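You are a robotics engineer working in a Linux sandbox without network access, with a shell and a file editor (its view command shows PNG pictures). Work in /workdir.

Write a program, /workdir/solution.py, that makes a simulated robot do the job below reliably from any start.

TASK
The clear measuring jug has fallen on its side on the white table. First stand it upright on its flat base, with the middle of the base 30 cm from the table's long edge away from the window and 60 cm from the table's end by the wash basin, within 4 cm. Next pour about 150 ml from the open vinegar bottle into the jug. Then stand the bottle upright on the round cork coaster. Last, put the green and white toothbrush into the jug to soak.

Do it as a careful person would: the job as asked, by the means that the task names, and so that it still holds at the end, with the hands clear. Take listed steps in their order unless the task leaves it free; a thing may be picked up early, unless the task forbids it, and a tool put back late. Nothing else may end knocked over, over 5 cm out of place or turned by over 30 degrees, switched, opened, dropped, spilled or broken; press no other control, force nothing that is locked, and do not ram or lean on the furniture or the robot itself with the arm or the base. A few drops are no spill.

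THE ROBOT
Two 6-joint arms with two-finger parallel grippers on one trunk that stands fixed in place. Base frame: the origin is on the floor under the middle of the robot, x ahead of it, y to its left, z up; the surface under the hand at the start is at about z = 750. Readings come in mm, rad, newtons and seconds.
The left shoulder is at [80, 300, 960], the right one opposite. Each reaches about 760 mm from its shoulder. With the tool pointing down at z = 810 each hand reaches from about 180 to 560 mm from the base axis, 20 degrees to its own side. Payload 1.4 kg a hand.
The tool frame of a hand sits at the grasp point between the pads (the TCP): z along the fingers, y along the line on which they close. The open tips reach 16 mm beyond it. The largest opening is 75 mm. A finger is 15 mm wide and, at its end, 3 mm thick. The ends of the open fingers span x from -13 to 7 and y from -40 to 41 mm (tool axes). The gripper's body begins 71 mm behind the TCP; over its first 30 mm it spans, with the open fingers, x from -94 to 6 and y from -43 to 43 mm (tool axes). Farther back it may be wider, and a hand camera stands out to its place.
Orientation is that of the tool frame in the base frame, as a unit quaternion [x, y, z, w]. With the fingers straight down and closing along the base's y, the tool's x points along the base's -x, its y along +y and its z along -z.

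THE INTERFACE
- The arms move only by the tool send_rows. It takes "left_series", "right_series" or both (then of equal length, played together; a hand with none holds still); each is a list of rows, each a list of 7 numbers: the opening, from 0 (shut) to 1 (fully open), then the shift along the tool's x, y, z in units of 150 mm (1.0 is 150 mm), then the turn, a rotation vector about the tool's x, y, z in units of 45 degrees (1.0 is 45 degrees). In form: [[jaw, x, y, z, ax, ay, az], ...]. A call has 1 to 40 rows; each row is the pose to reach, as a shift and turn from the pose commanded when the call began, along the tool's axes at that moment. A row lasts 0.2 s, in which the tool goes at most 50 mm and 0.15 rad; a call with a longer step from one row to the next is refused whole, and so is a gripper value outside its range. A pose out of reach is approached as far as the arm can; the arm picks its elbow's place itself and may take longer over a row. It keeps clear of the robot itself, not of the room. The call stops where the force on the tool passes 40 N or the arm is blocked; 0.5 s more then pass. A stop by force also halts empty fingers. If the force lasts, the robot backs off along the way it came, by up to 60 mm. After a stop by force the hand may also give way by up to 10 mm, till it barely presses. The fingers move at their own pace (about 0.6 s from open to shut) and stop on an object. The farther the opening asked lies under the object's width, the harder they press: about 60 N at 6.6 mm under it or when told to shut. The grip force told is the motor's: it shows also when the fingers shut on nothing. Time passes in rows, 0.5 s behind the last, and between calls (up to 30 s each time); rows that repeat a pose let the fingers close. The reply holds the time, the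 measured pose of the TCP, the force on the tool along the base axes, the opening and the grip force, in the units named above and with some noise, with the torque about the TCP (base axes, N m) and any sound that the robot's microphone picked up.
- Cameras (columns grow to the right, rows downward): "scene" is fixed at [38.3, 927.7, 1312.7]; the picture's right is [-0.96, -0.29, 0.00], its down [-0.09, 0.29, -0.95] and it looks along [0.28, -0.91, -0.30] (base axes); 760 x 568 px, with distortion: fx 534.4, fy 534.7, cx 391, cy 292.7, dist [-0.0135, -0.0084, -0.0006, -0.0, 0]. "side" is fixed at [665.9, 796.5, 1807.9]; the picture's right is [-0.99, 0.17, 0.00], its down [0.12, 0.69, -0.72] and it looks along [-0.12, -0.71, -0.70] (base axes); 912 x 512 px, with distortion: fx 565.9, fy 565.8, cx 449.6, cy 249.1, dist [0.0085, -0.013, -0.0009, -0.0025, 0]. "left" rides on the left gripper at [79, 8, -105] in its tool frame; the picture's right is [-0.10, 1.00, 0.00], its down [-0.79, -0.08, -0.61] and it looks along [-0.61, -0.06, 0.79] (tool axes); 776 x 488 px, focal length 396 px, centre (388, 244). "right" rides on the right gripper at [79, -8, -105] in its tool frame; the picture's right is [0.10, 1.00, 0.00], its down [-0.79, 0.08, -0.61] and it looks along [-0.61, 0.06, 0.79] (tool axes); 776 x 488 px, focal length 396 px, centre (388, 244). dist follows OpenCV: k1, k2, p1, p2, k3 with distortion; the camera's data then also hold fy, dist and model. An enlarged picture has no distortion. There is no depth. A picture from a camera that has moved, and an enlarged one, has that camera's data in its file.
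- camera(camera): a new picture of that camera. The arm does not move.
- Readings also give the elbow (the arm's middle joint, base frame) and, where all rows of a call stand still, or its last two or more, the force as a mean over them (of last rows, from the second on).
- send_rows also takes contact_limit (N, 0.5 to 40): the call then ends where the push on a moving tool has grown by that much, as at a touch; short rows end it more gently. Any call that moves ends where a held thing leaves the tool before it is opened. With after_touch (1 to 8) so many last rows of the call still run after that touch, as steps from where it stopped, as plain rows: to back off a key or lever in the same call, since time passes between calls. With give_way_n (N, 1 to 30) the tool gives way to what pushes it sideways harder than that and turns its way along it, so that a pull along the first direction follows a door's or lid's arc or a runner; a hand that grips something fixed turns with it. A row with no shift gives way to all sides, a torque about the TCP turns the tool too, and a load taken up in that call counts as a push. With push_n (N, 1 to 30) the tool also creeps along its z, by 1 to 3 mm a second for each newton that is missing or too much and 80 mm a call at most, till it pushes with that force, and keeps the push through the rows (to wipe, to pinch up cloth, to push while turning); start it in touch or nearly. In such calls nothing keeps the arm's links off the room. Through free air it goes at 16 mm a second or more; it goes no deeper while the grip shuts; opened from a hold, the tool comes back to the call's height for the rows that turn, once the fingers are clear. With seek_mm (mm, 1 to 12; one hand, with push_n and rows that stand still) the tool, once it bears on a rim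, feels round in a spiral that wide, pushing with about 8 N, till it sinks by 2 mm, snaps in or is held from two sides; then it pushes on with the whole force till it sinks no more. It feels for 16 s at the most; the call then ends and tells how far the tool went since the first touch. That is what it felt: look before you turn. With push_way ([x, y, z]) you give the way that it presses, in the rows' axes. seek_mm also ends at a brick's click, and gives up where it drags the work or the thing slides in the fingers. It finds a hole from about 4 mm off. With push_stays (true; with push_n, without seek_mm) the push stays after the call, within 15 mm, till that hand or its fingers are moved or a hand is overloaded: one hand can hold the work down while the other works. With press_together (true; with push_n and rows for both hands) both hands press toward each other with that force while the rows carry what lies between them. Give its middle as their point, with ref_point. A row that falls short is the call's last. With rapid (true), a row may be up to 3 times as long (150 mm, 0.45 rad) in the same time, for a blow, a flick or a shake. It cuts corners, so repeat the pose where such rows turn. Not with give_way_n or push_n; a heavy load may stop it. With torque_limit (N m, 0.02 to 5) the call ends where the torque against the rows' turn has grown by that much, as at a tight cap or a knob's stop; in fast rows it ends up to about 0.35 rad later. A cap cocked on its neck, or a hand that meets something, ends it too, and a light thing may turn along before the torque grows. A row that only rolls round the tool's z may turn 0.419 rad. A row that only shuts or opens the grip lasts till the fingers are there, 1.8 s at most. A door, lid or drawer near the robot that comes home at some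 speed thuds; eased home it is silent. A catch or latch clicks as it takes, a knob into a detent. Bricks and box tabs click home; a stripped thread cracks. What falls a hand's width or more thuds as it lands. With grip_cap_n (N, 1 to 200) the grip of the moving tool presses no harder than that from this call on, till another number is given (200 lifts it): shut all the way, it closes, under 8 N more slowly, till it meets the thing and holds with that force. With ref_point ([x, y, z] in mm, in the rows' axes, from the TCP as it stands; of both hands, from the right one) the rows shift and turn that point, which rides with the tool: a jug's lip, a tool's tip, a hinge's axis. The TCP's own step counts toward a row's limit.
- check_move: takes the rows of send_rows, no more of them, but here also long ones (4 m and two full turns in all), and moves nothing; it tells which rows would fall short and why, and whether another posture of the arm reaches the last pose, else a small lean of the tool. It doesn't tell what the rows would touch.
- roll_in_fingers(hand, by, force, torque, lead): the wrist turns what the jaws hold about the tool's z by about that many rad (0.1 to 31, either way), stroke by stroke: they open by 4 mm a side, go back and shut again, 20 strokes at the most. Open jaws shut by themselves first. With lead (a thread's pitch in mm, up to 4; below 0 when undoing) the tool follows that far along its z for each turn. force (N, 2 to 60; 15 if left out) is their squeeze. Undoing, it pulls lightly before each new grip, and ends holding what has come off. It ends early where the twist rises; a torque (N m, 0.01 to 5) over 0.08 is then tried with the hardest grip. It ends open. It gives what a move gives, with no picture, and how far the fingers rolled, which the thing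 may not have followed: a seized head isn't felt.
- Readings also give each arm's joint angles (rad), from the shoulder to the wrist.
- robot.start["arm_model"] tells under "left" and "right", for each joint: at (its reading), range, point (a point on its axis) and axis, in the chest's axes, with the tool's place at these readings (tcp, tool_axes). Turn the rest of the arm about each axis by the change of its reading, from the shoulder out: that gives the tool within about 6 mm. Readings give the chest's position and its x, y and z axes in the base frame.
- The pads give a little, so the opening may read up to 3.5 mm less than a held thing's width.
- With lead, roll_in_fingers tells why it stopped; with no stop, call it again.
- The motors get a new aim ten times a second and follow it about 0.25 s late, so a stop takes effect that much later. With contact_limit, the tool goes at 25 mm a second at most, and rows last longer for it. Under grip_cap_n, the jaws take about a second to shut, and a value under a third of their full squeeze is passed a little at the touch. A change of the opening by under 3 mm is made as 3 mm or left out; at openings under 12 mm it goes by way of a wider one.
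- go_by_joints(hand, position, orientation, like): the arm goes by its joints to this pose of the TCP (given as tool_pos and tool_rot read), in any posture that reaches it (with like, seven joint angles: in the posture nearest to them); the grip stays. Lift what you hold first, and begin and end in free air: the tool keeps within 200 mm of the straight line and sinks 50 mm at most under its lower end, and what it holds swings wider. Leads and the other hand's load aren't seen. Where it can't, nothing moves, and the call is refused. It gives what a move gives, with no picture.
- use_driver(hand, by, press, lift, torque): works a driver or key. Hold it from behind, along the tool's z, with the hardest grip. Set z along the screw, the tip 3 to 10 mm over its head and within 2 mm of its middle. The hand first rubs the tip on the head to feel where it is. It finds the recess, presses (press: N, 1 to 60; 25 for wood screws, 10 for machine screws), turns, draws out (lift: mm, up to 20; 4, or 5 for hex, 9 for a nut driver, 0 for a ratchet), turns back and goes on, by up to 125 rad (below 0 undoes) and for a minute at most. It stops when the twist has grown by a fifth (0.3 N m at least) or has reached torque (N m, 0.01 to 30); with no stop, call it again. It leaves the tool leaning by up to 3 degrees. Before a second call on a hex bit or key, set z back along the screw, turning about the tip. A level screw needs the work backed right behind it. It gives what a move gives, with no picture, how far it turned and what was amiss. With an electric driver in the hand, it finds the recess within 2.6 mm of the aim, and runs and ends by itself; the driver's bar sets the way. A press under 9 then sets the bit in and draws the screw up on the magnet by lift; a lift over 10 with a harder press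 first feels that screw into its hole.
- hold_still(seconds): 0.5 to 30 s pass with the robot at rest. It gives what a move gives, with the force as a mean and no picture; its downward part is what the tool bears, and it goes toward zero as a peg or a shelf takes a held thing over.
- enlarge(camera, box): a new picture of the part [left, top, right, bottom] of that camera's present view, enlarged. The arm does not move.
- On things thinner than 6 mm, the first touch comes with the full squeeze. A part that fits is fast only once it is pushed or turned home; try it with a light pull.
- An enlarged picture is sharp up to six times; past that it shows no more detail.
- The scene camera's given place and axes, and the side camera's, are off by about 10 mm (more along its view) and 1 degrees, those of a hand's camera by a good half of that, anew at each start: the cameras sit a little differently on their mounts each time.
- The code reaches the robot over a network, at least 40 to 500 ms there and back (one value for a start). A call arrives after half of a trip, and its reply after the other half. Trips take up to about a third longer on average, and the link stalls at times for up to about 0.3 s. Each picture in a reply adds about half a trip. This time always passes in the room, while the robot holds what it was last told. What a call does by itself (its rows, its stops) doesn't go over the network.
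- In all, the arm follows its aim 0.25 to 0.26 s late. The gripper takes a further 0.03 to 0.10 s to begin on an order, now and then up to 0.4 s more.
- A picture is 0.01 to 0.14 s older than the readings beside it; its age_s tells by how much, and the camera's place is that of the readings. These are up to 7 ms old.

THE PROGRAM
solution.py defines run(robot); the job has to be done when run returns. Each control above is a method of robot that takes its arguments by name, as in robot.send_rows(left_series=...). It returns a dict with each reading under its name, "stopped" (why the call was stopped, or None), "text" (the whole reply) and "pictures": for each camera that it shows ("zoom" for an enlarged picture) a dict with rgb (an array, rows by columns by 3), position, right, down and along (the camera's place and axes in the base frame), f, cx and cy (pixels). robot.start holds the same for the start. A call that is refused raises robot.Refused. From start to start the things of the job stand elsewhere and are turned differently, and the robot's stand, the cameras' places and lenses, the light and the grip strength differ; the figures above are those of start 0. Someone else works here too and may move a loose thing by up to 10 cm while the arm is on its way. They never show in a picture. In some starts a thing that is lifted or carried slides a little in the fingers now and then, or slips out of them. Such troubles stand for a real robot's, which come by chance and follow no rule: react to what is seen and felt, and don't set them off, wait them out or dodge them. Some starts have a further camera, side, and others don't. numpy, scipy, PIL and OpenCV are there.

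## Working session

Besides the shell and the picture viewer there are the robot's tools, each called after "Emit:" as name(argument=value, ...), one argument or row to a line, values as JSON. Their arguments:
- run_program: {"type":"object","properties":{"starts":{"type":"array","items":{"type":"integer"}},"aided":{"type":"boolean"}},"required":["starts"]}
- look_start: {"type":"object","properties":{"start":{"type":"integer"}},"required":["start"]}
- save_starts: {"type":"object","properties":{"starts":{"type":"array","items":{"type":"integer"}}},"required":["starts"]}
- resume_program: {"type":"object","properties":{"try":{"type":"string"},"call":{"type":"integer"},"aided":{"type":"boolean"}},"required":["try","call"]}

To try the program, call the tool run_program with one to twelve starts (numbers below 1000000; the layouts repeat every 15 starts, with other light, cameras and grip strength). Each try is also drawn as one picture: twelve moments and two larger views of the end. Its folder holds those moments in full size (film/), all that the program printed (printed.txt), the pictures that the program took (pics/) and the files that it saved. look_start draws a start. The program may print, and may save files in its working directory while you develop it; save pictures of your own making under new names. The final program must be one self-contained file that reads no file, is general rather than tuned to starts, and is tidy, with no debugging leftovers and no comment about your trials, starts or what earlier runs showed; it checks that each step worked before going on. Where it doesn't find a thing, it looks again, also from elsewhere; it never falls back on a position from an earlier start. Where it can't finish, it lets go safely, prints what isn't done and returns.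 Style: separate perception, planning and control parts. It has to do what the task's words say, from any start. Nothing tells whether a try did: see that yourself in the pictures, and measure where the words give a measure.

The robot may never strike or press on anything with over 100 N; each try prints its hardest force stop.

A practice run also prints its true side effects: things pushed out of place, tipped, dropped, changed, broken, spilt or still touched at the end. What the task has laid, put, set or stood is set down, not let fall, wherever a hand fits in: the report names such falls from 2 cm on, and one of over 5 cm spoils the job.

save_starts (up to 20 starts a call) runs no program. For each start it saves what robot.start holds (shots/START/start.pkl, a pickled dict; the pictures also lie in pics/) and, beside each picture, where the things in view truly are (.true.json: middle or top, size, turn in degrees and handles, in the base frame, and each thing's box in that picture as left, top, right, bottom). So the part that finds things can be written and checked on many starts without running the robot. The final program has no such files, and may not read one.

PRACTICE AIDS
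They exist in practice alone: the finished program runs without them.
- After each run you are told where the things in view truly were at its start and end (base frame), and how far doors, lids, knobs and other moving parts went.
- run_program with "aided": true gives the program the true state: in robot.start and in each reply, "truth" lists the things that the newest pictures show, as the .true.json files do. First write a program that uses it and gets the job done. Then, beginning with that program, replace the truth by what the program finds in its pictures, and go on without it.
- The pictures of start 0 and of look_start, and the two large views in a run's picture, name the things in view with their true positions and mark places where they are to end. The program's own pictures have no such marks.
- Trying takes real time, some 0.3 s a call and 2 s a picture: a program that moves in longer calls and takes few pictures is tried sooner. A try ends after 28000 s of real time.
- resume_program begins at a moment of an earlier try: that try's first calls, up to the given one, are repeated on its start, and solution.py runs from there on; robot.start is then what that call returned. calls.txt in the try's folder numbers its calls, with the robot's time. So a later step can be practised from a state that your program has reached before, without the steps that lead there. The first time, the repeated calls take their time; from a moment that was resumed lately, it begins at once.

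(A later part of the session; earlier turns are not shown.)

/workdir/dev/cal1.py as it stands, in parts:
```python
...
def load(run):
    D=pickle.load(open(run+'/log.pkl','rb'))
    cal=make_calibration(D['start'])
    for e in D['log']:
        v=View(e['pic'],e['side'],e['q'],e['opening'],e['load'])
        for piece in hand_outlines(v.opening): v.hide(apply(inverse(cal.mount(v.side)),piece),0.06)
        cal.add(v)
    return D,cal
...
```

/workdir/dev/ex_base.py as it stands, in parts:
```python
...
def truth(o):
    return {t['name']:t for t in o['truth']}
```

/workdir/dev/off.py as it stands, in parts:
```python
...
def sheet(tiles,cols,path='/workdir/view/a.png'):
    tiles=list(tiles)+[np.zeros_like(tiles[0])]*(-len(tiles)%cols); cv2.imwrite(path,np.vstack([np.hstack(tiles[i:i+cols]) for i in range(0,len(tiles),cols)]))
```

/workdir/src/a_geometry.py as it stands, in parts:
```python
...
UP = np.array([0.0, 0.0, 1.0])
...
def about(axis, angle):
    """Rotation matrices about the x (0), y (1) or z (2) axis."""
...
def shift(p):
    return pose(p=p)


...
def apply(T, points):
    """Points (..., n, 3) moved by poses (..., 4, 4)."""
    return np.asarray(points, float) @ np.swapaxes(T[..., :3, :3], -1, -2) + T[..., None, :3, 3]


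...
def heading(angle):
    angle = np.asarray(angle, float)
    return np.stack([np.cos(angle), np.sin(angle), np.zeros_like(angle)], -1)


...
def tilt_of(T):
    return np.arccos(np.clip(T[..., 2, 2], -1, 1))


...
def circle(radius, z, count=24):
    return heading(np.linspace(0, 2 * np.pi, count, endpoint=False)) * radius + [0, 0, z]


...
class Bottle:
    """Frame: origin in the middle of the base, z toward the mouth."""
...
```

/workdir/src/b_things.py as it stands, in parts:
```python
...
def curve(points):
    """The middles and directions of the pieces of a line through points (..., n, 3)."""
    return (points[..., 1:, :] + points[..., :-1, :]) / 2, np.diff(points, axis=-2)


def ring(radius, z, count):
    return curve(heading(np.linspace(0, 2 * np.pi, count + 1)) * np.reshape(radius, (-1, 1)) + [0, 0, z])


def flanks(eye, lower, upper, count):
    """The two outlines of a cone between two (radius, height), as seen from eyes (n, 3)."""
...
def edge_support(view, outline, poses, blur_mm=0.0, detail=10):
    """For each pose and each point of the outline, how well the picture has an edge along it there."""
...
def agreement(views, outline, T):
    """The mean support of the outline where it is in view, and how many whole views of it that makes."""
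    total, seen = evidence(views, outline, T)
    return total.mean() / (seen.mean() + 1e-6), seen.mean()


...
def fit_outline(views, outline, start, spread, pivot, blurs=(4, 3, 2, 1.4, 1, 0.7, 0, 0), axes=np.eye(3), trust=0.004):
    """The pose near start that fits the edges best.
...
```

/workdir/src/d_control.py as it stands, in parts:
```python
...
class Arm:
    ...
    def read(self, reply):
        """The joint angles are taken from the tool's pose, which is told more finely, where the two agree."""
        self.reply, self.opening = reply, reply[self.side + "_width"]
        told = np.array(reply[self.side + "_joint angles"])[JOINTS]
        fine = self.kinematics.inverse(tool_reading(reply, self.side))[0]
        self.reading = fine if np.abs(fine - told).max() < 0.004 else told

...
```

```bash
cd /workdir && cat src/b_perception.py
```

```text
# ======================================================================================
# Perception: pictures, and where the cameras and hands truly are
# ======================================================================================

FINGERTIP = np.array([5.0, 39.5, 16.0])          # outermost point of an open finger, as its camera sees it


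def blur(image, sigma):
    return cv2.GaussianBlur(image, (0, 0), sigma)


def lookup(image, uv):
    """Values of an image at pixels (..., 2); zero outside it."""
    count = uv.size // 2
    flat = np.zeros((-(-count // 4096) * 4096, 2), np.float32)
    flat[:count] = uv.reshape(-1, 2)
    values = cv2.remap(image, flat.reshape(-1, 4096, 2), None, cv2.INTER_LINEAR)
    return values.reshape(len(flat), -1)[:count].reshape(uv.shape[:-1] + image.shape[2:])


class View:
    """A picture of a hand's camera, with the arm's state when it was taken."""
    DERIVED = {}                              # the images made from pictures most lately

    def __init__(self, picture, side, q, opening, load, whole=None):
        self.rgb = picture["rgb"]
        self.f, self.centre = picture["f"], np.array([picture["cx"], picture["cy"]]) - 0.5
        self.side, self.q, self.opening, self.load = side, q, opening, load
        self.whole = whole                    # the view that this one is an enlarged part of
        self.own_pose = self.expected = None
        self.mask = np.ones(self.rgb.shape[:2], np.uint8)       # not hidden by the robot
        self.bare = np.ones_like(self.mask)                     # not hidden by a known thing
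        self.texture = None

    def forget(self):
        self.rgb = self.mask = self.bare = None

    @property
    def pose(self):
        return (self.whole or self).own_pose

    @property
    def position(self):
        return self.pose[:3, 3]

    def as_felt(self, T):
        """A pose seen in this view, moved by the view's own error: where the arm must aim to meet it."""
        view = self.whole or self
        return view.expected @ inverse(view.pose) @ T

    def local(self, points):
        return self.centre + self.f * points[..., :2] / np.maximum(points[..., 2:], 1.0)

    def project(self, points):
        return self.local((np.asarray(points, float) - self.position) @ self.pose[:3, :3])

    def rays(self, uv):
        """Directions through pixels, in the camera's axes."""
        xy = (np.asarray(uv, float) - self.centre) / self.f
        return np.concatenate([xy, np.ones(xy.shape[:-1] + (1,))], -1)

    def sees(self, points):
        return lookup(self.mask, self.project(points)) > 0

    def hide(self, points, margin, mask=None):
        """Take the outline of points, given in the camera's axes, out of the usable picture."""
        mask, points = self.mask if mask is None else mask, points[points[:, 2] > 15]
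        if len(points) >= 3:
            hull = cv2.convexHull(np.clip(self.local(points), -2e4, 2e4).astype(np.int32))
            cv2.fillConvexPoly(mask, hull, 0)
            cv2.polylines(mask, [hull], True, 0, max(1, int(2 * margin * self.f)))

    def derived(self, name, make):
        image = View.DERIVED.pop((self, name), None)
        View.DERIVED[self, name] = image = make() if image is None else image
        if len(View.DERIVED) > 44:
            del View.DERIVED[next(iter(View.DERIVED))]
        return image

    @property
    def grey(self):
        return self.derived("grey", lambda: np.log(self.rgb.astype(np.float32).mean(2) + 4))

    def edges(self, sigma=0.0):
        """Strength and doubled direction of sharp edges, spread over about sigma pixels."""
        level = int(np.clip(np.round(2 * np.log2(max(sigma, 0.7))), -1, 9))
        if level >= 0:
            return self.derived(("edges", level), lambda: blur(self.edges(), 2 ** (level / 2)))

        def make():
            fine = blur(self.grey, 0.8) - blur(self.grey, 4.0)
            gx, gy = cv2.Sobel(fine, cv2.CV_32F, 1, 0), cv2.Sobel(fine, cv2.CV_32F, 0, 1)
            xx, yy, xy = blur(gx * gx, 1.0), blur(gy * gy, 1.0), blur(gx * gy, 1.0)
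            grain = 6 * np.median((xx + yy)[self.mask > 0]) + 1e-4
            return np.dstack([yy - xx, -2 * xy]) * (self.mask / (xx + yy + grain))[..., None]
        return self.derived("edges", make)

    def colour(self, name):
        """How surely each pixel is green, blue or cork, from 0 to 1, with the table taken as white."""
        def make():
            red, green, blue = np.moveaxis(self.tint() - (self.whole or self).white(), -1, 0)
            value = {"green": (green - np.maximum(red, blue) - 0.06) / 0.12,
                     "blue": (blue - np.maximum(red + 0.06, green) - 0.10) / 0.20,
                     "cork": np.minimum(red - blue - 0.33, 2 * (red - green - 0.12)) / 0.15}[name]
            return (np.clip(value, 0, 1) * self.mask).astype(np.float32)
        return self.derived(name, make)

    def tint(self):
        light = np.log(blur(self.rgb.astype(np.float32), 0.8) + 10)
        return light - light.mean(2, keepdims=True)

    def white(self):
        bright = (self.mask > 0) & (self.grey >= np.median(self.grey[self.mask > 0]))
        return np.median(self.tint()[bright][::7], axis=0)


def hand_outlines(opening):
    """Convex pieces of a hand that its camera can see, in the tool frame."""
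    gap = opening / 2
    pieces = [np.array(list(itertools.product((-96, 8), (-gap - 24, gap + 24), (-90, -64))), float)]
    for s in (-1, 1):
        tip = [(x, s * (gap + y), 14) for x in (-9, 7) for y in (0, 4)]
        pieces.append(np.array(tip + [(x, s * (gap + y), -66) for x in (-96, 8) for y in (0, 24)], float))
    return pieces


def find_fingertips(views):
    """Pixels of the two open fingertips, from pictures with differing backgrounds; None if they are unclear."""
    image = blur(np.max([v.grey - np.median(v.grey[:200]) for v in views], axis=0), 1.0)
    rows, columns = image.shape
    level = cv2.threshold(np.clip(image * 80 + 200, 0, 255).astype(np.uint8), 0, 1, cv2.THRESH_OTSU)[0]
    labels = cv2.connectedComponents((image * 80 + 200 < level).astype(np.uint8))[1]
    tips = []
    for left, right in ((int(0.2 * columns), columns // 2), (columns // 2, int(0.8 * columns))):
        part = labels[:, left:right]
        counts = np.bincount(part[int(0.55 * rows):int(0.8 * rows)].ravel(), minlength=2)
        v, u = np.nonzero(part == 1 + np.argmax(counts[1:]))
        if len(v) < 2000 or not 0.25 * rows < v.min() < 0.6 * rows:
            return None
        tips.append([left + u[v <= v.min() + 3].mean(), v.min()])
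    return np.array(tips)


class TableTexture:
    """The faint mottle of the table top in one view, laid out on a grid over the table."""
    STEP, PATCH = 2.0, 44
    ORIGIN = np.array([40.0, -800.0])
    GRID = np.stack(np.meshgrid(np.arange(40, 1040, STEP), np.arange(-800, 900, STEP), [TABLE_Z], indexing="ij"), -1)[:, :, 0]

    def __init__(self, view):
        self.pose = view.pose.copy()
        smooth = blur(view.grey, 2.0)
        steep = np.hypot(cv2.Sobel(smooth, cv2.CV_32F, 1, 0), cv2.Sobel(smooth, cv2.CV_32F, 0, 1)) / 8
        plain = cv2.erode(((steep < 0.009) & (view.mask * view.bare > 0)).astype(np.uint8), np.ones((5, 5)))
        uv = view.project(self.GRID)
        near = np.linalg.norm(self.GRID - view.position, axis=-1) < min(750, 4 * (view.position[2] - TABLE_Z))
        valid = ((lookup(plain.astype(np.float32), uv) > 0.99) & near).astype(np.float32)
        image = lookup(blur(view.grey, max(0.7, 0.6 * view.f / (view.position[2] - TABLE_Z))), uv)
        for _ in range(2):
            image = (image - blur(image * valid, 4) / (blur(valid, 4) + 1e-6)) * valid
        image = np.clip(blur(image, 0.9) / (blur(valid, 0.9) + 1e-6) * valid / 0.008, -1, 1)
        self.image, self.valid = np.round(127 * image).astype(np.int8), valid.astype(np.uint8)

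    def match(self, other, reach, most=36):
        """Pairs of table points (n, 2, 3) that show the same spot here and in the other view."""
        size, wide = self.PATCH, int(reach / self.STEP)
        mine, theirs = self.image.astype(np.float32), other.image.astype(np.float32)
        shared = cv2.blur(np.float32(self.valid * other.valid), (size, size), anchor=(0, 0))
        corners = np.argwhere(shared[wide:-wide - size:20, wide:-wide - size:20] > 0.55) * 20 + wide
        pairs = []
        for i, j in corners[np.unique(np.linspace(0, len(corners) - 1, min(most, len(corners))).astype(int))]:
            here = np.s_[i:i + size, j:j + size]
            score = cv2.matchTemplate(theirs[i - wide:i + size + wide, j - wide:j + size + wide], mine[here], cv2.TM_CCORR)
            a, b = np.unravel_index(score.argmax(), score.shape)
            there = np.s_[i + a - wide:i + a - wide + size, j + b - wide:j + b - wide + size]
            energy = np.sqrt((mine[here] ** 2).sum() * (theirs[there] ** 2).sum())
            if min(a, b) < 1 or max(a, b) >= 2 * wide or score[a, b] < 0.22 * energy:
                continue
            fine = [0.5 * (s[0] - s[2]) / (s[0] - 2 * s[1] + s[2] - 1e-12) for s in (score[a - 1:a + 2, b], score[a, b - 1:b + 2])]
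            weight = (self.valid[here] * other.valid[there])[..., None] + 1e-6
            point = (self.GRID[here] * weight).sum((0, 1)) / weight.sum()
            pairs.append([point, point + self.STEP * np.array([a - wide + fine[0], b - wide + fine[1], 0])])
        if len(pairs) < 5:
            return None
        pairs = np.array(pairs)
        model, good = cv2.estimateAffine2D(pairs[:, 0, :2].copy(), pairs[:, 1, :2].copy(), ransacReprojThreshold=2.0)
        if model is None or good.sum() < max(5, 0.35 * len(pairs)) or np.abs(model[:, :2] - np.eye(2)).max() > 0.15:
            return None
        return pairs[good.ravel() > 0]


def gravity_torques(kinematics, q, load):
    """Rough torques (N m) of the arm's own weight and a load (kg, at the TCP) about its joints."""
    def energy(q):
        points, link, T = kinematics.chain(q)
        hand = T[..., 2, 3] + T[..., 2, :3] @ [-39, 0, -106]
        return points[..., 2] @ [0.5, 1.35, 0.75, 0.4] + 0.7 * hand + load * T[..., 2, 3]
    return np.stack([energy(q - 1e-3 * e) - energy(q + 1e-3 * e) for e in np.eye(6)], -1) * 9.81e-3 / 2e-3


class Calibration:
    """Fits the joints' offsets, sag and play and the cameras' mounts to what the pictures have in common."""
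    # per arm: joint offsets (6), sag per N m (6), play (6), mount turn (3) and shift (3), base shift (3)
    MEAN = np.r_[0, 0, 0, 0.03, 0, 0, np.zeros(21)]
    SPREAD = np.r_[0.015, 0.015, 0.015, 0.04, 0.02, 0.02, 1e-6, 0.001, 0.002, 0.01, 0.01, 0.01,
                   1e-6, 0.003, 1e-6, 0.01, 0.01, 0.005, [0.008] * 3, [4.0] * 3, [2.0] * 3]
    VIEW_SPREAD = np.r_[[0.006] * 3, [1.6] * 3]

    def __init__(self, kinematics, mounts):
        self.kinematics, self.mounts = kinematics, mounts
        self.parameters = {side: self.MEAN.copy() for side in SIDES}
        self.views, self.errors, self.matches, self.fingertips = [], [], {}, {}

    def joint_error(self, side, q, load=0.0, p=None):
        p = self.parameters[side] if p is None else p
        torque = gravity_torques(self.kinematics[side], q, load)
        return p[:6] + p[6:12] * torque + p[12:18] * np.tanh(torque / [1, 0.8, 0.8, 0.08, 0.06, 0.015])

    def tool(self, side, q, load=0.0, p=None):
        """The tool's true pose at these joint readings."""
        p = self.parameters[side] if p is None else p
        return shift(p[24:27]) @ self.kinematics[side].forward(q + self.joint_error(side, q, load, p))

    def readings(self, side, T, load=0.0):
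        """The joint readings at which the tool truly has these poses."""
        q = self.kinematics[side].inverse(shift(-self.parameters[side][24:27]) @ T)[0]
        return q - self.joint_error(side, q - self.parameters[side][:6], load)

    def mount(self, side, p=None):
        p = self.parameters[side] if p is None else p
        return self.mounts[side] @ pose(turn(p[18:21]), p[21:24])

    def place(self, view, error=np.zeros(6)):
        view.expected = self.tool(view.side, view.q, view.load) @ self.mount(view.side)
        view.own_pose = pose(turn(error[:3]) @ view.expected[:3, :3], view.expected[:3, 3] + error[3:])

    def add(self, view):
        self.place(view)
        self.views.append(view)
        self.errors.append(np.zeros(6))
        if len(self.views) > 24:
            self.views[-25].forget()

    def texture(self, i):
        view = self.views[i]
        if view.texture is None or view.rgb is not None and np.abs((view.texture.pose - view.pose) * [400, 400, 400, 1]).max() > 2:
            view.texture = TableTexture(view)
        return view.texture

    def connect(self, i, reach, partners=4):
        """Match one view with those that it overlaps most, of both arms. Returns how many matched."""
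        mine = self.texture(i)
        overlap = np.array([(mine.valid[::4, ::4] * v.texture.valid[::4, ::4]).sum(dtype=int) if j != i and v.texture else 0
                            for j, v in enumerate(self.views)])
        order = [j for j in np.argsort(-overlap) if overlap[j] > 250]
        across = [j for j in order if self.views[j].side != self.views[i].side][:1]
        found = 0
        for j in dict.fromkeys(across + order[:2 * partners]):
            theirs = self.texture(j)
            pairs = mine.match(theirs, reach)
            if pairs is not None:
                self.matches.pop((j, i), None)
                self.matches[i, j] = (apply(inverse(mine.pose), pairs[:, 0]), apply(inverse(theirs.pose), pairs[:, 1]))
                found += 1
            if found >= partners:
                break
        return found

    def register(self, reaches=(60, 30, 8)):
        """Match all views with each other, ever more narrowly, and fit."""
        for reach in reaches:
            self.matches = {}
            for i in range(len(self.views)):
                self.texture(i)
            for i in range(len(self.views)):
                self.connect(i, reach)
            self.solve()

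    def solve(self, rounds=6):
        """Gauss-Newton on the arms' parameters and each view's own error, in units of their spreads."""
        size, count = len(self.MEAN), len(self.views)
        for step in range(rounds):
            x = np.concatenate([(self.parameters[s] - self.MEAN) / self.SPREAD for s in SIDES] +
                               [e / self.VIEW_SPREAD for e in self.errors])
            H, g = np.eye(len(x)), x.copy()
            moves = self.pose_derivatives()
            for (i, j), rays in self.matches.items():
                (a, da), (b, db) = (self.table_points(self.views[k], r) for k, r in zip((i, j), rays))
                noise = 0.8 * np.sqrt(max(1, len(a) / 8))
                weight = 1 / (noise ** 2 * (1 + ((a - b) ** 2).sum(1) / (1.5 + 60 / 4 ** step) ** 2))
                J = np.concatenate([da, -db], -1)
                chain = np.vstack([moves[i], moves[j]])
                used = np.nonzero(chain.any(0))[0]
                chain = chain[:, used]
                H[np.ix_(used, used)] += chain.T @ np.einsum("n,nki,nkj->ij", weight, J, J) @ chain
                g[used] += chain.T @ np.einsum("n,nki,nk->i", weight, J, a - b)
            for side, (view, tips) in self.fingertips.items():
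                def miss(p):
                    local = apply(inverse(self.mount(side, p)), FINGERTIP * [[1, -1, 1], [1, 1, 1]])
                    return (view.local(local) - tips).ravel() / 1.5
                p, part = self.parameters[side], np.arange(size) + size * SIDES.index(side)
                J = np.stack([(miss(p + 0.01 * d) - miss(p)) / 0.01 for d in np.diag(self.SPREAD)], -1)
                H[np.ix_(part, part)] += J.T @ J
                g[part] += J.T @ miss(p)
            x = x - np.linalg.solve(H, g)
            for k, side in enumerate(SIDES):
                self.parameters[side] = self.MEAN + self.SPREAD * x[k * size:(k + 1) * size]
            self.errors = list(x[2 * size:].reshape(count, 6) * self.VIEW_SPREAD)
            for view, error in zip(self.views, self.errors):
                self.place(view, error)

    def pose_derivatives(self):
        """How each view's camera turns and shifts with each unknown: (views, 6, unknowns)."""
        size, count = len(self.MEAN), len(self.views)
        moves = np.zeros((count, 6, 2 * size + 6 * count))
        for i in range(count):
            moves[i, :, 2 * size + 6 * i:2 * size + 6 * i + 6] = np.diag(self.VIEW_SPREAD)
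        for k, side in enumerate(SIDES):
            which = [i for i, v in enumerate(self.views) if v.side == side]
            if not which:
                continue
            q, load = (np.array([getattr(self.views[i], name) for i in which]) for name in ("q", "load"))
            steps = self.parameters[side] + np.vstack([np.zeros(size), 0.01 * np.diag(self.SPREAD)])
            now, *changed = [self.tool(side, q, load, p) @ self.mount(side, p) for p in steps]
            for n, T in enumerate(changed):
                moves[which, :, k * size + n] = np.c_[turn_of(T @ inverse(now)), T[:, :3, 3] - now[:, :3, 3]] / 0.01
        return moves

    @staticmethod
    def table_points(view, rays):
        """Where rays meet the table (n, 2), and how that changes as the camera turns and shifts (n, 2, 6)."""
        d = rays @ view.pose[:3, :3].T
        d = d * (TABLE_Z - view.position[2]) / d[:, 2:]
        onto = np.eye(3)[:2] - d[:, :2, None] / d[:, 2:, None] * UP
        return view.position[:2] + d[:, :2], np.concatenate([np.cross(d[:, None], onto), onto], -1)
```

```bash
cd /workdir && cat runs/015_start1/printed.txt | tail -50 | cut -c1-170; python3 - <<'E'
import pickle
T=pickle.load(open('/workdir/runs/015_start1/truth.pkl','rb'))
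print(len(T)); k=sorted(T)[-1]; print(T[k] if isinstance(T[k],dict) and 0 else str(T[k])[:600])
E
```

```text
  plans jug [np.float64(1.3), np.float64(1.3)]
  move 0.7 load 0.00
  recheck jug [ 0.7 -2.1  0. ] 0.57 0.62
  move 2.4 load 0.00
  recheck jug [ 1.3 -6.   0. ] 0.59 0.6
  move 1.3 load 0.00
  hold jug [-4.4 -0.4  3.8] [-1.3 -0.5 -1.6] 0.55 0.48 5.9
  move 3.4 load 0.12
  hold jug [ 7.   1.3 -7.1] [ 0.8 -0.4  0.1] 0.54 1.37 5.9
  move 2.1 load 0.12
  down [ 2.5 -2.2  1.2] 0.5
  found jug [555.   5. 750.] 2 0.31
== pour: call 185, t 415, cpu 119, mem 400
  plans bottle [np.float64(1.3), np.float64(0.69)]
  move 0.4 load 0.00
  recheck bottle [ 8.8 -2.2  0.5] 0.53 0.71
  move 2.9 load 0.00
  recheck bottle [2.1 0.4 3.2] 0.56 0.58
  move 2.3 2.4 1.8 load 0.00
  hold bottle [-1.2  1.   6.4] [-1.  -2.6 -0.1] 0.63 0.26 61.9
  recheck jug [3.6 1.1 0. ] 0.67 0.95
  recheck jug [-1.   0.4  0. ] 0.67 0.91
  hold bottle [-2.7 -0.7 -1.2] [ 0.6  9.3 -1.5] 0.26 0.58 61.9
  hold bottle [-20.5  -5.5   1.1] [  5.8  11.6 -10.8] 0.36 0.61 61.9
  gauge 0.53 1.5 0.47 [[-114. -274.  135.]] 0.0
== put_bottle: call 213, t 491, cpu 132, mem 400
Trouble: the left arm finds no free way
  hold bottle [9.2 0.5 9.6] [-0.3  6.6  5.6] 0.39 0.41 61.9
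  found jug [555.   5. 750.] 2 0.35
  found coaster [453. 317. 750.] 2 0.4
== put_bottle: call 232, t 523, cpu 140, mem 403
Trouble: the left arm finds no free way
  hold bottle [-0.7  0.5  0. ] [0.3 1.4 0.6] 0.37 0.45 61.9
  found jug [555.   5. 750.] 2 0.35
  found coaster [454. 317. 750.] 2 0.44
Trouble: the left arm finds no free way
  hold bottle [ 4.1 -0.   7.1] [ 0.6  8.3 -0.5] 0.27 0.64 61.9
  hold bottle [ 9.1 10.  15.6] [-0.2  2.4  4.2] 0.34 0.62 61.9
  found jug [556.   5. 750.] 2 0.34
  found coaster [454. 317. 750.] 2 0.42
Trouble: the left arm finds no free way
  hold bottle [-0.8  0.3  0.2] [0.9 0.3 0.2] 0.34 0.62 61.9
  found jug [555.   5. 750.] 2 0.36
  found coaster [453. 317. 750.] 2 0.42
Trouble: the left arm finds no free way
== finish: call 293, t 680, cpu 181, mem 425
Not done: the bottle is not on the coaster
Not done: the toothbrush is not in the jug
Not done: the amount of vinegar is off
The jug holds about 0 ml.
301
[{'name': 'measuring jug', 'centre': [567.0, -8.0, 822.0], 'size': [173.0, 120.0, 145.0], 'yaw': -36.0, 'tilt': 0, 'foot_top_z': [750.0, 895.0], 'handles': [[632.0, -55.0, 830.0]]}, {'name': 'white table', 'top': [770.0, -140.0, 750.0], 'size': [600.0, 520.0], 'yaw': -90.0}, {'name': 'vinegar bottle', 'centre': [620.0, 149.0, 866.0], 'size': [66.0, 66.0, 233.0], 'yaw': 54.0, 'tilt': 0, 'foot_top_z': [750.0, 983.0]}, {'name': 'coaster', 'centre': [455.0, 314.0, 753.0], 'size': [100.0, 100.0, 6.0], 'yaw': -161.0, 'tilt': 0, 'foot_top_z': [750.0, 756.0]}, {'name': 'old toothbrush', 'centre': [394
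```

```bash
cd /workdir && cat > dev/h1.py <<'E'
exec(open('/workdir/dev/off.py').read())
def load(path):
    u = pickle.Unpickler(open(path, "rb")); u.persistent_load = lambda k: None if k == "robot" else globals()[k]
    return u.load()
if __name__=='__main__':
  run=sys.argv[1]; a,b=int(sys.argv[2]),int(sys.argv[3])
  T=pickle.load(open(f'{run}/truth.pkl','rb'))
  for f in sorted(glob.glob(f'{run}/views/*.pkl')):
    n=int(f[-8:-4])
    if not a<=n<=b: continue
    v,poses,arms=load(f)
    t=next((x for x in T.get(n,[]) if x['name']=='vinegar bottle'),None)
    B=poses['bottle']; c=apply(B,[[0,0,116.5]])[0]
    print(n,v.side,'est',c.round(),np.degrees(tilt_of(B)).round(1),'true',t and (t['centre'],t['tilt'],t['yaw']))
E
python3 dev/h1.py runs/015_start1 185 300; sed -n 1,140p src/b_things.py
```

```text
185 left est [416. 135. 867.] 0.0 true ([415.0, 132.0, 866.0], 0, 118.0)
189 left est [416. 135. 867.] 0.0 true ([415.0, 132.0, 866.0], 0, 118.0)
192 left est [424. 133. 867.] 0.0 true ([415.0, 132.0, 866.0], 0, 118.0)
200 left est [ 426.  137. 1034.] 1.6 true ([414.0, 130.0, 1031.0], 1, 117.0)
205 right est [ 589.  132. 1039.] 0.3 true ([583.0, 139.0, 1037.0], 1, 48.0)
208 right est [592. 120. 923.] 39.1 true ([586.0, 129.0, 926.0], 39, 42.0)
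210 right est [590. 133. 898.] 67.7 true ([594.0, 162.0, 907.0], 69, 14.0)
211 right est [590. 133. 898.] 67.7 true ([594.0, 162.0, 907.0], 69, 14.0)
212 right est [590. 133. 898.] 67.7 true ([594.0, 162.0, 907.0], 69, 14.0)
216 left est [ 594.  138. 1035.] 0.6 true ([591.0, 152.0, 1011.0], 16, 52.0)
220 right est [ 601.  128. 1024.] 8.9 true ([591.0, 152.0, 1011.0], 16, 52.0)
224 right est [ 601.  127. 1024.] 8.9 true ([591.0, 152.0, 1011.0], 16, 52.0)
228 right est [ 600.  127. 1024.] 8.9 true ([591.0, 153.0, 1011.0], 16, 52.0)
232 right est [ 600.  127. 1024.] 8.9 true ([591.0, 153.0, 1011.0], 16, 52.0)
235 left est [ 600.  128. 1023.] 8.9 true ([591.0, 153.0, 1011.0], 16, 52.0)
239 right est [ 601.  127. 1023.] 10.4 true ([591.0, 153.0, 1010.0], 16, 52.0)
243 right est [ 601.  127. 1023.] 10.4 true ([591.0, 153.0, 1010.0], 16, 52.0)
248 right est [ 601.  127. 1023.] 10.4 true ([591.0, 153.0, 1010.0], 16, 52.0)
252 right est [ 601.  127. 1023.] 10.4 true ([591.0, 153.0, 1010.0], 16, 52.0)
255 left est [ 600.  128. 1023.] 10.4 true ([591.0, 153.0, 1010.0], 16, 52.0)
259 right est [ 618.  121. 1013.] 14.9 true ([591.0, 153.0, 1010.0], 16, 52.0)
263 right est [ 618.  121. 1013.] 14.9 true ([591.0, 154.0, 1010.0], 16, 52.0)
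268 right est [ 618.  121. 1013.] 14.9 true ([591.0, 154.0, 1010.0], 16, 52.0)
272 right est [ 618.  121. 1013.] 14.9 true ([591.0, 154.0, 1010.0], 16, 52.0)
275 left est [ 617.  121. 1013.] 14.8 true ([591.0, 154.0, 1010.0], 16, 52.0)
279 right est [ 617.  120. 1014.] 15.2 true ([591.0, 154.0, 1010.0], 16, 52.0)
283 right est [ 617.  120. 1014.] 15.2 true ([591.0, 154.0, 1010.0], 16, 52.0)
288 right est [ 617.  120. 1014.] 15.2 true ([591.0, 154.0, 1010.0], 16, 52.0)
292 right est [ 617.  120. 1014.] 15.2 true ([591.0, 154.0, 1010.0], 16, 52.0)
# --------------------------------------------------------------------------------------
# Perception: finding the things
# --------------------------------------------------------------------------------------

WORK_AREA = ((150.0, 760.0), (-620.0, 660.0))       # the part of the table that is searched


def curve(points):
    """The middles and directions of the pieces of a line through points (..., n, 3)."""
    return (points[..., 1:, :] + points[..., :-1, :]) / 2, np.diff(points, axis=-2)


def ring(radius, z, count):
    return curve(heading(np.linspace(0, 2 * np.pi, count + 1)) * np.reshape(radius, (-1, 1)) + [0, 0, z])


def flanks(eye, lower, upper, count):
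    """The two outlines of a cone between two (radius, height), as seen from eyes (n, 3)."""
    (r0, z0), (r1, z1) = lower, upper
    at_eye = r0 + (r1 - r0) / (z1 - z0) * (eye[:, 2] - z0)
    spread = np.arccos(np.clip(at_eye / (np.hypot(eye[:, 0], eye[:, 1]) + 1e-6), -1, 1))
    radii, heights = np.linspace(r0, r1, count + 1)[:, None], np.linspace(z0, z1, count + 1)[:, None]
    return [curve(heading(np.arctan2(eye[:, 1], eye[:, 0]) + s * spread)[:, None] * radii + heights * UP) for s in (-1, 1)]


def jug_body(eye, n):
    return [ring(Jug.RIM_RADIUS, Jug.HEIGHT, 3 * n), ring(Jug.BASE_RADIUS - 1, 2, 3 * n),
            *flanks(eye, (Jug.radius(6), 6), (Jug.radius(130), 130), 3 * n // 2)]


def jug_outline(eye, n):
    angle = np.linspace(-np.pi, np.pi, 4 * n + 1)
    rim = Jug.RIM_RADIUS + Jug.SPOUT * np.exp(-((np.abs(angle) - np.pi) / 0.31) ** 2)
    bar = np.linspace(Jug.HANDLE[-1], Jug.HANDLE[-3], n + 1)
    across = unit(np.cross(bar - eye[:, None], UP) * Jug.HANDLE_HALF) * Jug.HANDLE_HALF
    return [curve(heading(angle) * rim[:, None] + [0, 0, Jug.HEIGHT]), curve(bar + across), curve(bar - across),
            *jug_body(eye, n)[1:]]


def bottle_outline(eye, n):
    lines = [ring(Bottle.RADIUS, z, 2 * n) for z in Bottle.LABEL] + [ring(Bottle.RADIUS - 2, 2, n)]
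    lines += [ring(Bottle.RING_RADIUS, Bottle.RING_Z + z, n) for z in (-2.5, 2.5)] + [ring(Bottle.LIP_RADIUS, Bottle.HEIGHT, n)]
    return lines + flanks(eye, (Bottle.RADIUS, 10), (Bottle.RADIUS, 128), 2 * n) + flanks(eye, (30.3, 145), (17.7, 180), n)


def coaster_outline(eye, n):
    return [ring(Coaster.RADIUS, Coaster.HEIGHT - 1, 6 * n)]


def brush_outline(eye, n):
    x = np.linspace(-Brush.HALF + 4, Brush.HALF - 4, 3 * n + 1)
    line = x[:, None] * [1, 0, 0]
    across = unit(np.cross(eye[:, None] - line, [1, 0, 0])) * np.interp(x, Brush.STATIONS, Brush.RADII)[:, None]
    return [curve(line + across), curve(line - across)]


def edge_support(view, outline, poses, blur_mm=0.0, detail=10):
    """For each pose and each point of the outline, how well the picture has an edge along it there."""
    relative = inverse(view.pose) @ poses
    lines = outline(inverse(relative)[:, :3, 3], detail)
    points, ways = (np.concatenate([np.broadcast_to(line[k], (len(poses),) + line[k].shape[-2:]) for line in lines], 1)
                    .astype(np.float32) for k in (0, 1))
    relative = relative.astype(np.float32)
    points, ways = apply(relative, points), ways @ np.swapaxes(relative[:, :3, :3], 1, 2)
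    u, v = (ways[..., k] * points[..., 2] - points[..., k] * ways[..., 2] for k in (0, 1))
    pixels = view.local(points)
    field = lookup(view.edges(blur_mm * view.f / max(np.median(points[:, 0, 2]), 100)), pixels)
    return (field[..., 0] * (u * u - v * v) + field[..., 1] * 2 * u * v) / (u * u + v * v + 1e-9), pixels


def edge_score(views, outline, poses, blur_mm=0.0, detail=10):
    return sum(edge_support(view, outline, poses, blur_mm, detail)[0].mean(1) for view in views)


def evidence(views, outline, T):
    """For each point of the outline: its support summed over the views, and how many of them see it."""
    total = seen = 0.0
    for view in views:
        support, pixels = edge_support(view, outline, T[None])
        total, seen = total + support[0], seen + lookup(view.mask, pixels)[0]
    return total, seen


def agreement(views, outline, T):
    """The mean support of the outline where it is in view, and how many whole views of it that makes."""
    total, seen = evidence(views, outline, T)
    return total.mean() / (seen.mean() + 1e-6), seen.mean()


def confidence(views, outline, T):
    """High only if every line of the outline is supported, and in several views."""
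    cuts = np.cumsum([points.shape[-2] for points, _ in outline(np.ones((1, 3)), 10)])[:-1]
    total, seen = (np.array([part.mean() for part in np.split(values, cuts)]) for values in evidence(views, outline, T))
    return np.exp(np.log(np.maximum(total / (seen + 1), 0.02)).mean())


def fit_outline(views, outline, start, spread, pivot, blurs=(4, 3, 2, 1.4, 1, 0.7, 0, 0), axes=np.eye(3), trust=0.004):
    """The pose near start that fits the edges best.

    Spread is that of its turn about the pivot and of its shift, along the axes; trust is the start's weight.
    """
    rng, spread, samples = np.random.default_rng(0), np.asarray(spread, float), 120
    middle = apply(start, [pivot])[0]

    def moved(x):
        x = x * spread
        return pose(turn(x[..., :3] @ axes.T), middle + x[..., 3:] @ axes.T) @ shift(-middle) @ start

    mean, shape = np.zeros(6), np.eye(6)
    for blur_mm in np.repeat(blurs, 2):
        x = mean + rng.normal(size=(samples, 6)) @ np.linalg.cholesky(shape).T
        x[0] = mean
        score = edge_score(views, outline, moved(x), blur_mm)
        best = x[np.argsort(-score + trust * abs(score.max()) * (x ** 2).sum(1))[:samples // 8]]
        shape = 0.3 * shape + 0.7 * (best - mean).T @ (best - mean) / len(best) + 1e-5 * np.eye(6)
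        mean = best.mean(0)
    return moved(mean)


def area_grid(z, step, area):
    """A level grid of points (n, m, 3) over an area, given by its bounds in x and in y."""
    return np.stack(np.meshgrid(*(np.arange(a, b, step) for a, b in area), [z], indexing="ij"), -1)[:, :, 0]


def colour_share(views, name, points):
    """In what share of the views that see them the points have that colour; one view alone counts less."""
    total = seen = 0.0
    for view in views:
        pixels = view.project(points)
        total, seen = total + lookup(view.colour(name), pixels), seen + lookup(view.mask, pixels).astype(np.float32)
    return total / (seen + 0.3)


def peaks(score, points, count, apart):
    """Indices of the highest scores whose points lie apart."""
    score, points, found = score.ravel().copy(), points.reshape(score.size, -1), []
    while len(found) < count and np.isfinite(score.max()):
        found.append(int(score.argmax()))
        score[np.linalg.norm(points - points[found[-1]], axis=1) < apart] = -np.inf
    return found
```

```bash
cd /workdir && sed -n 140,310p src/b_things.py | grep -n "def find_bottle" -A32; cat > dev/h2.py <<'E'
exec(open('/workdir/dev/h1.py').read().split("if __name__")[0])
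def draw(v,outline,T,im,col):
    _,px=edge_support(v,outline,T[None],0,14)
    for p in px[0]: cv2.circle(im,(int(round(p[0])),int(round(p[1]))),1,col,-1)
if __name__=='__main__':
  run=sys.argv[1]; tiles=[]
  for n in sys.argv[2:]:
    v,poses,arms=load(f'{run}/views/{int(n):04d}.pkl')
    im=v.rgb[...,::-1].copy(); draw(v,bottle_outline,poses['bottle'],im,(0,0,255)); cv2.putText(im,n,(5,20),0,0.7,(0,0,255)); tiles.append(im)
  sheet(tiles,2)
E
python3 dev/h2.py runs/015_start1 189 192 200 208
```

```text
60:def find_bottle(views, area):
61-    """The standing bottle, by its blue neck ring and label and then by its outline."""
62-    grid = area_grid(TABLE_Z + Coaster.HEIGHT / 2, 2.0, area)
63-    radius = 2.0 * np.hypot(*np.mgrid[-19:20, -19:20])
64-    band, disc = np.abs(radius - Bottle.RING_RADIUS + 1) < 2, radius < Bottle.RADIUS + 3
65-    neck = cv2.filter2D(colour_share(views, "blue", grid + Bottle.RING_Z * UP), -1, band / band.sum())
66-    label = sum(cv2.filter2D(colour_share(views, "blue", grid + z * UP), -1, disc / disc.sum()) for z in (25, 70, 115))
67-    score = neck * np.minimum(label, 0.15)
68-    if score.max() < 0.003:
69-        return None
70-    starts = shift(grid.reshape(-1, 3)[[k for k in peaks(score, grid, 8, 25) if score.ravel()[k] > 0.1 * score.max()]])
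71-    starts = starts[np.argsort(-edge_score(views, bottle_outline, starts, 2.0))[:2]]
72-    return best_fit(views, bottle_outline, starts, [0, 0, 0, 4, 4, 2], (0, 0, 120), 0.25)
73-
74-
75-def lying_jug(middle, yaw, roll=0.0):
76-    """Poses of the jug on its side with its mouth toward yaw; at roll 0 the handle points down."""
77-    R = about(2, yaw) @ about(1, np.pi / 2 - Jug.TAPER) @ about(2, roll)
78-    return pose(R, middle) @ shift([0, 0, -Jug.HEIGHT / 2])
79-
80-
81-def jug_candidates(views, places, poses_at, count):
82-    """The most promising of the poses (places, ways, 4, 4) that poses_at gives."""
83-    total, seen = np.zeros((len(places), poses_at(places[:1]).shape[1])), np.zeros(len(places))
84-    for view in views:
85-        shown = view.sees(places[:, None] + circle(50, 0, 6)).mean(1)
86-        for part in np.array_split(np.nonzero(shown > 0.3)[0], 24):
87-            if len(part):
88-                poses = poses_at(places[part]).reshape(-1, 4, 4)
89-                total[part] += edge_score([view], jug_body, poses, 4.0, 4).reshape(len(part), -1)
90-                seen[part] += shown[part]
91-    score = total / (seen[:, None] + 1.5)
92-    best = np.argsort(-score.max(1))[:600]
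```

View /workdir/view/a.png

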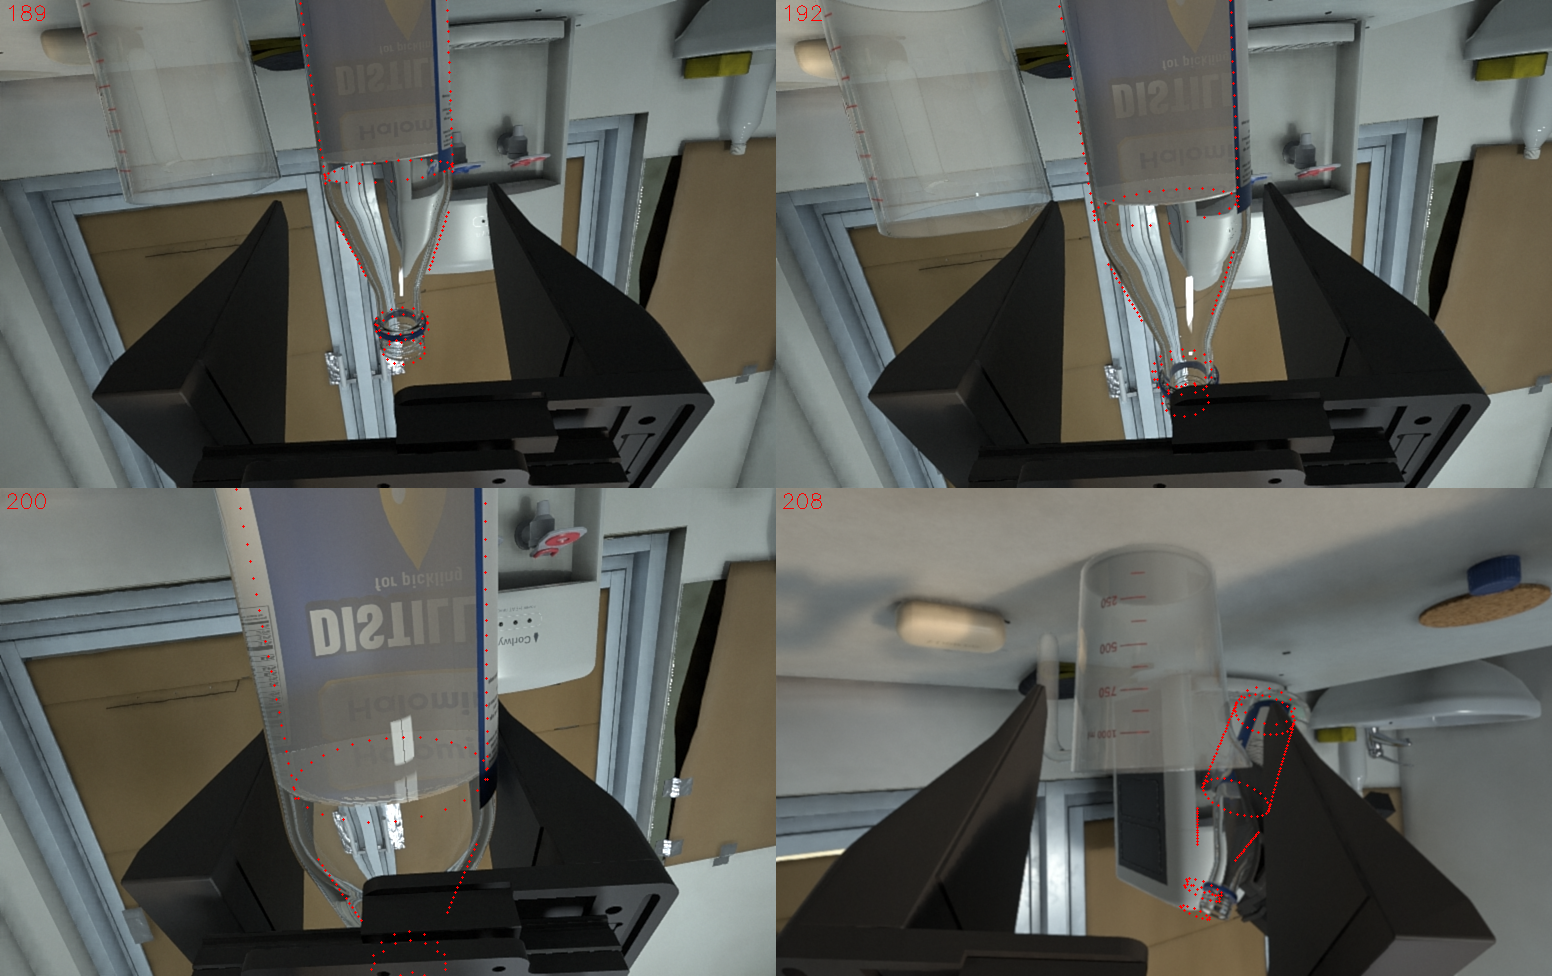

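```bash
cd /workdir && cat > dev/h3.py <<'E'
exec(open('/workdir/dev/h2.py').read().split("if __name__")[0])
def front(eye, radius, z, count):
    angles = np.arctan2(eye[:, 1], eye[:, 0])[:, None] + np.linspace(-1.25, 1.25, count + 1)
    return curve(heading(angles) * radius + [0, 0, z])
def near(eye,n):
    lines = [front(eye,Bottle.RADIUS, z, n) for z in Bottle.LABEL] + [front(eye,Bottle.RADIUS - 2, 2, n)]
    lines += [ring(Bottle.RING_RADIUS, Bottle.RING_Z + z, n) for z in (-2.5, 2.5)] + [ring(Bottle.LIP_RADIUS, Bottle.HEIGHT, n)]
    return lines + flanks(eye, (Bottle.RADIUS, 10), (Bottle.RADIUS, 128), 2 * n) + flanks(eye, (30.3, 145), (17.7, 180), n)
tiles=[]
for run in sorted(glob.glob('runs/015_*')):
  T=pickle.load(open(f'{run}/truth.pkl','rb'))
  for f in sorted(glob.glob(f'{run}/views/*.pkl')):
    n=int(f[-8:-4])
    if n<93 or n>215: continue
    v,poses,arms=load(f)
    if v.whole or any(a[2] for a in arms.values()): continue
    B=poses.get('bottle')
    if B is None or np.linalg.norm(arms[v.side][0][:3,3]-B[:3,3]-100*UP)>100: continue
    t=next((x for x in T.get(n,[]) if x['name']=='vinegar bottle'),None)
    if not t: continue
    tr=np.array(t['centre'])-116.5*UP; S=shift(tr); az=np.arctan2(*(tr-v.position)[1::-1]); R=about(2,az)
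    out=f"{run[9:]} {n} est {((B[:3,3]-tr)@R).round(1)}"
    for o in (bottle_outline,near):
      for sp in ([0,0,0,4,4,2],[0,0,0,2,4,2]):
        F=fit_outline([v],o,S,sp,(0,0,110),(3,2,1.4,1,0.7,0,0),axes=R,trust=0.012); out+=f" | {((F[:3,3]-tr)@R).round(1)} {agreement([v],o,F)[0]:.2f}"
    print(out)
    im=v.rgb[...,::-1].copy(); draw(v,near,F,im,(0,0,255)); cv2.putText(im,run[9:]+' %d'%n,(5,20),0,0.7,(0,0,255)); tiles.append(im[:,130:650])
sheet(tiles[:9],3)
E
python3 dev/h3.py
```

```text
Traceback (most recent call last):
  File "/workdir/dev/h3.py", line 1, in <module>
    exec(open('/workdir/dev/h2.py').read().split("if __name__")[0])
    ~~~~^^^^^^^^^^^^^^^^^^^^^^^^^^^^^^^^^^^^^^^^^^^^^^^^^^^^^^^^^^^
  File "<string>", line 1
    exec(open('/workdir/dev/h1.py').read().split("
                                                 ^
SyntaxError: unterminated string literal (detected at line 1)
```

View /workdir/view/a.png

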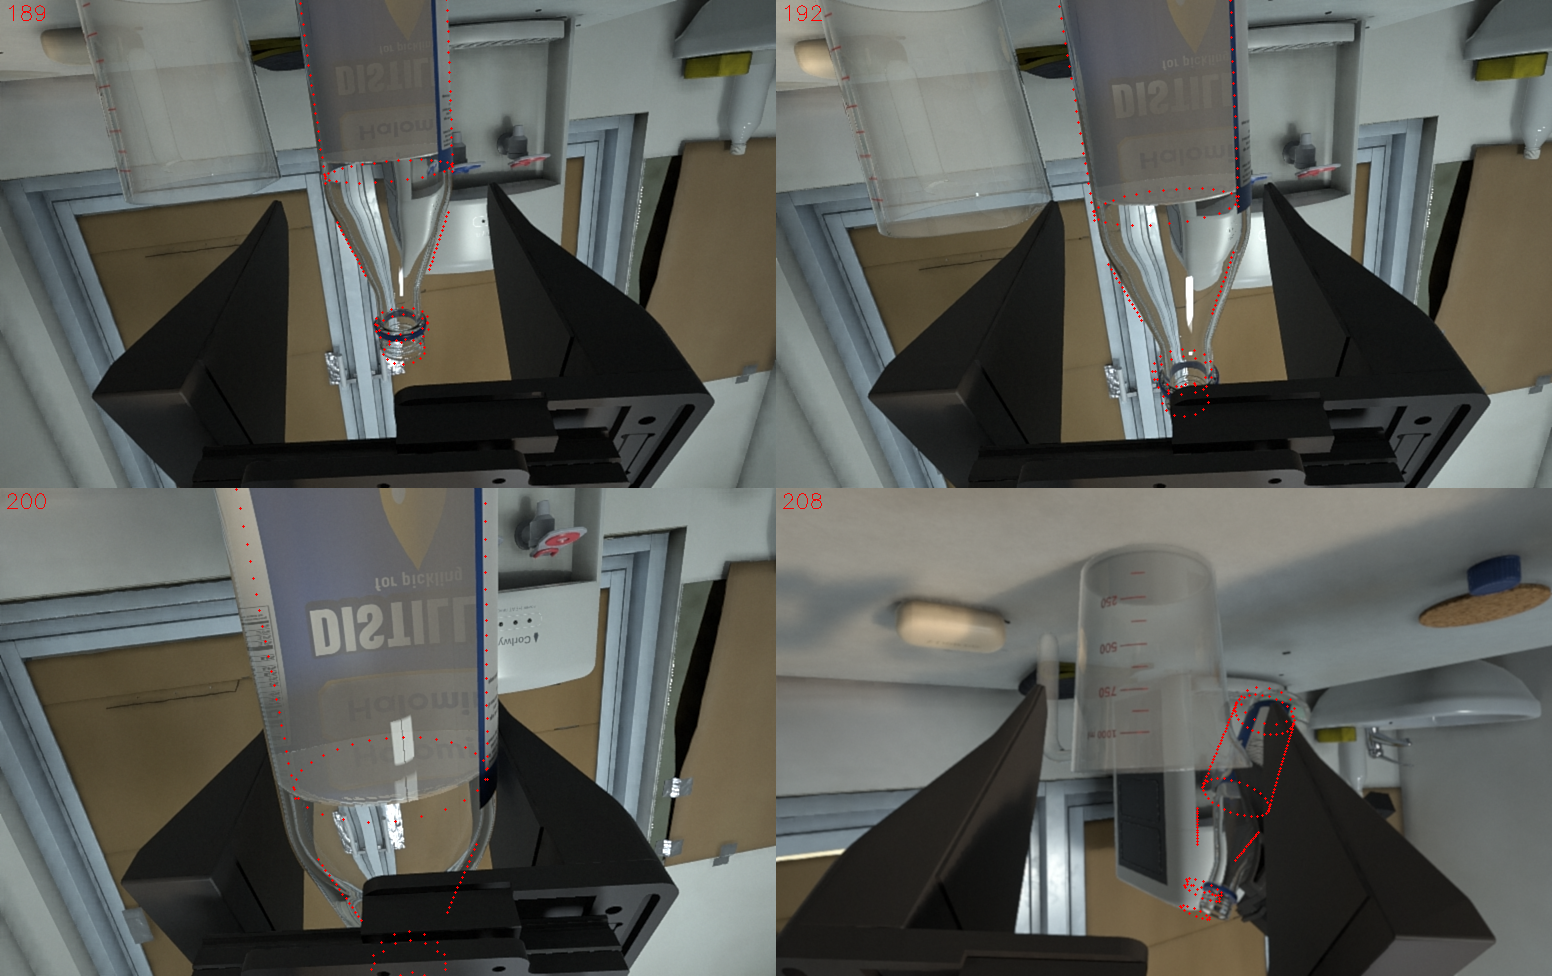

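```bash
cd /workdir && cat >> dev/off.py <<'E'
def load(path):
    u = pickle.Unpickler(open(path, "rb")); u.persistent_load = lambda k: None if k == "robot" else globals()[k]
    return u.load()
def draw(v,outline,T,im,col):
    _,px=edge_support(v,outline,T[None],0,14)
    for p in px[0]: cv2.circle(im,(int(round(p[0])),int(round(p[1]))),1,col,-1)
E
sed -i "1s/.*/exec(open('\/workdir\/dev\/off.py').read())/" dev/h3.py; python3 dev/h3.py
```

```text
start0 98 est [-6.3  3.4  0.5] | [-3.7  8.7  5.6] 0.40 | [-2.7  8.9  5.7] 0.40 | [-3.9  8.6  5.5] 0.43 | [-2.2  9.1  3.2] 0.41
start0 102 est [-4.3  8.5  5.5] | [-6.5  7.1  0.5] 0.41 | [-6.   7.2  0.6] 0.41 | [-6.5  7.1  0.5] 0.46 | [-5.4  7.4  0.7] 0.43
start1 97 est [-1.6  3.6  0.9] | [3.5 0.5 0.5] 0.50 | [ 0.9  0.4 -1.1] 0.52 | [3.1 0.5 0.6] 0.53 | [1.4 0.7 0.8] 0.51
start1 100 est [3.4 0.5 0.5] | [-0.4  0.3 -1.3] 0.53 | [-0.2  0.1 -1.7] 0.53 | [-0.5  0.5 -0.8] 0.61 | [-0.2  0.6 -0.4] 0.61
start1 189 est [1.  2.8 0.5] | [ 9.3 -0.5  1. ] 0.53 | [ 5.2 -0.8 -0.9] 0.50 | [10.1 -0.3  1.8] 0.50 | [ 0.7  2.7 -1. ] 0.47
start1 192 est [ 9.5 -0.6  1. ] | [ 7.8 -0.1 -0.1] 0.52 | [ 6.   0.2 -0.4] 0.51 | [ 8.3  0.1 -0.4] 0.57 | [ 5.5  0.3 -0.2] 0.56
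start10 97 est [-2.3 -1.6  0.7] | [-5.4  0.2 -0.8] 0.68 | [-4.6  0.2 -1.6] 0.67 | [-5.   0.2 -0.5] 0.82 | [-4.5  0.2 -1.2] 0.82
start10 100 est [-5.6  0.2 -0.6] | [-3.5  1.1 -2. ] 0.68 | [-3.2  1.1 -2.2] 0.68 | [-3.3  1.1 -2.1] 0.82 | [-3.   1.  -1.6] 0.82
start2 98 est [-7.1 -7.8  1. ] | [ -7.  -12.9  -0.1] 0.56 | [ -2.  -11.7  -0. ] 0.48 | [ -7.1 -13.   -0.1] 0.59 | [ -1.6 -11.6   0.4] 0.51
start2 101 est [ -7.7 -12.7  -0.1] | [ -7.9 -12.9  -1.6] 0.56 | [ -7.1 -13.1  -1.5] 0.55 | [ -7.9 -12.9  -1.5] 0.59 | [ -7.  -13.1  -1.1] 0.58
```

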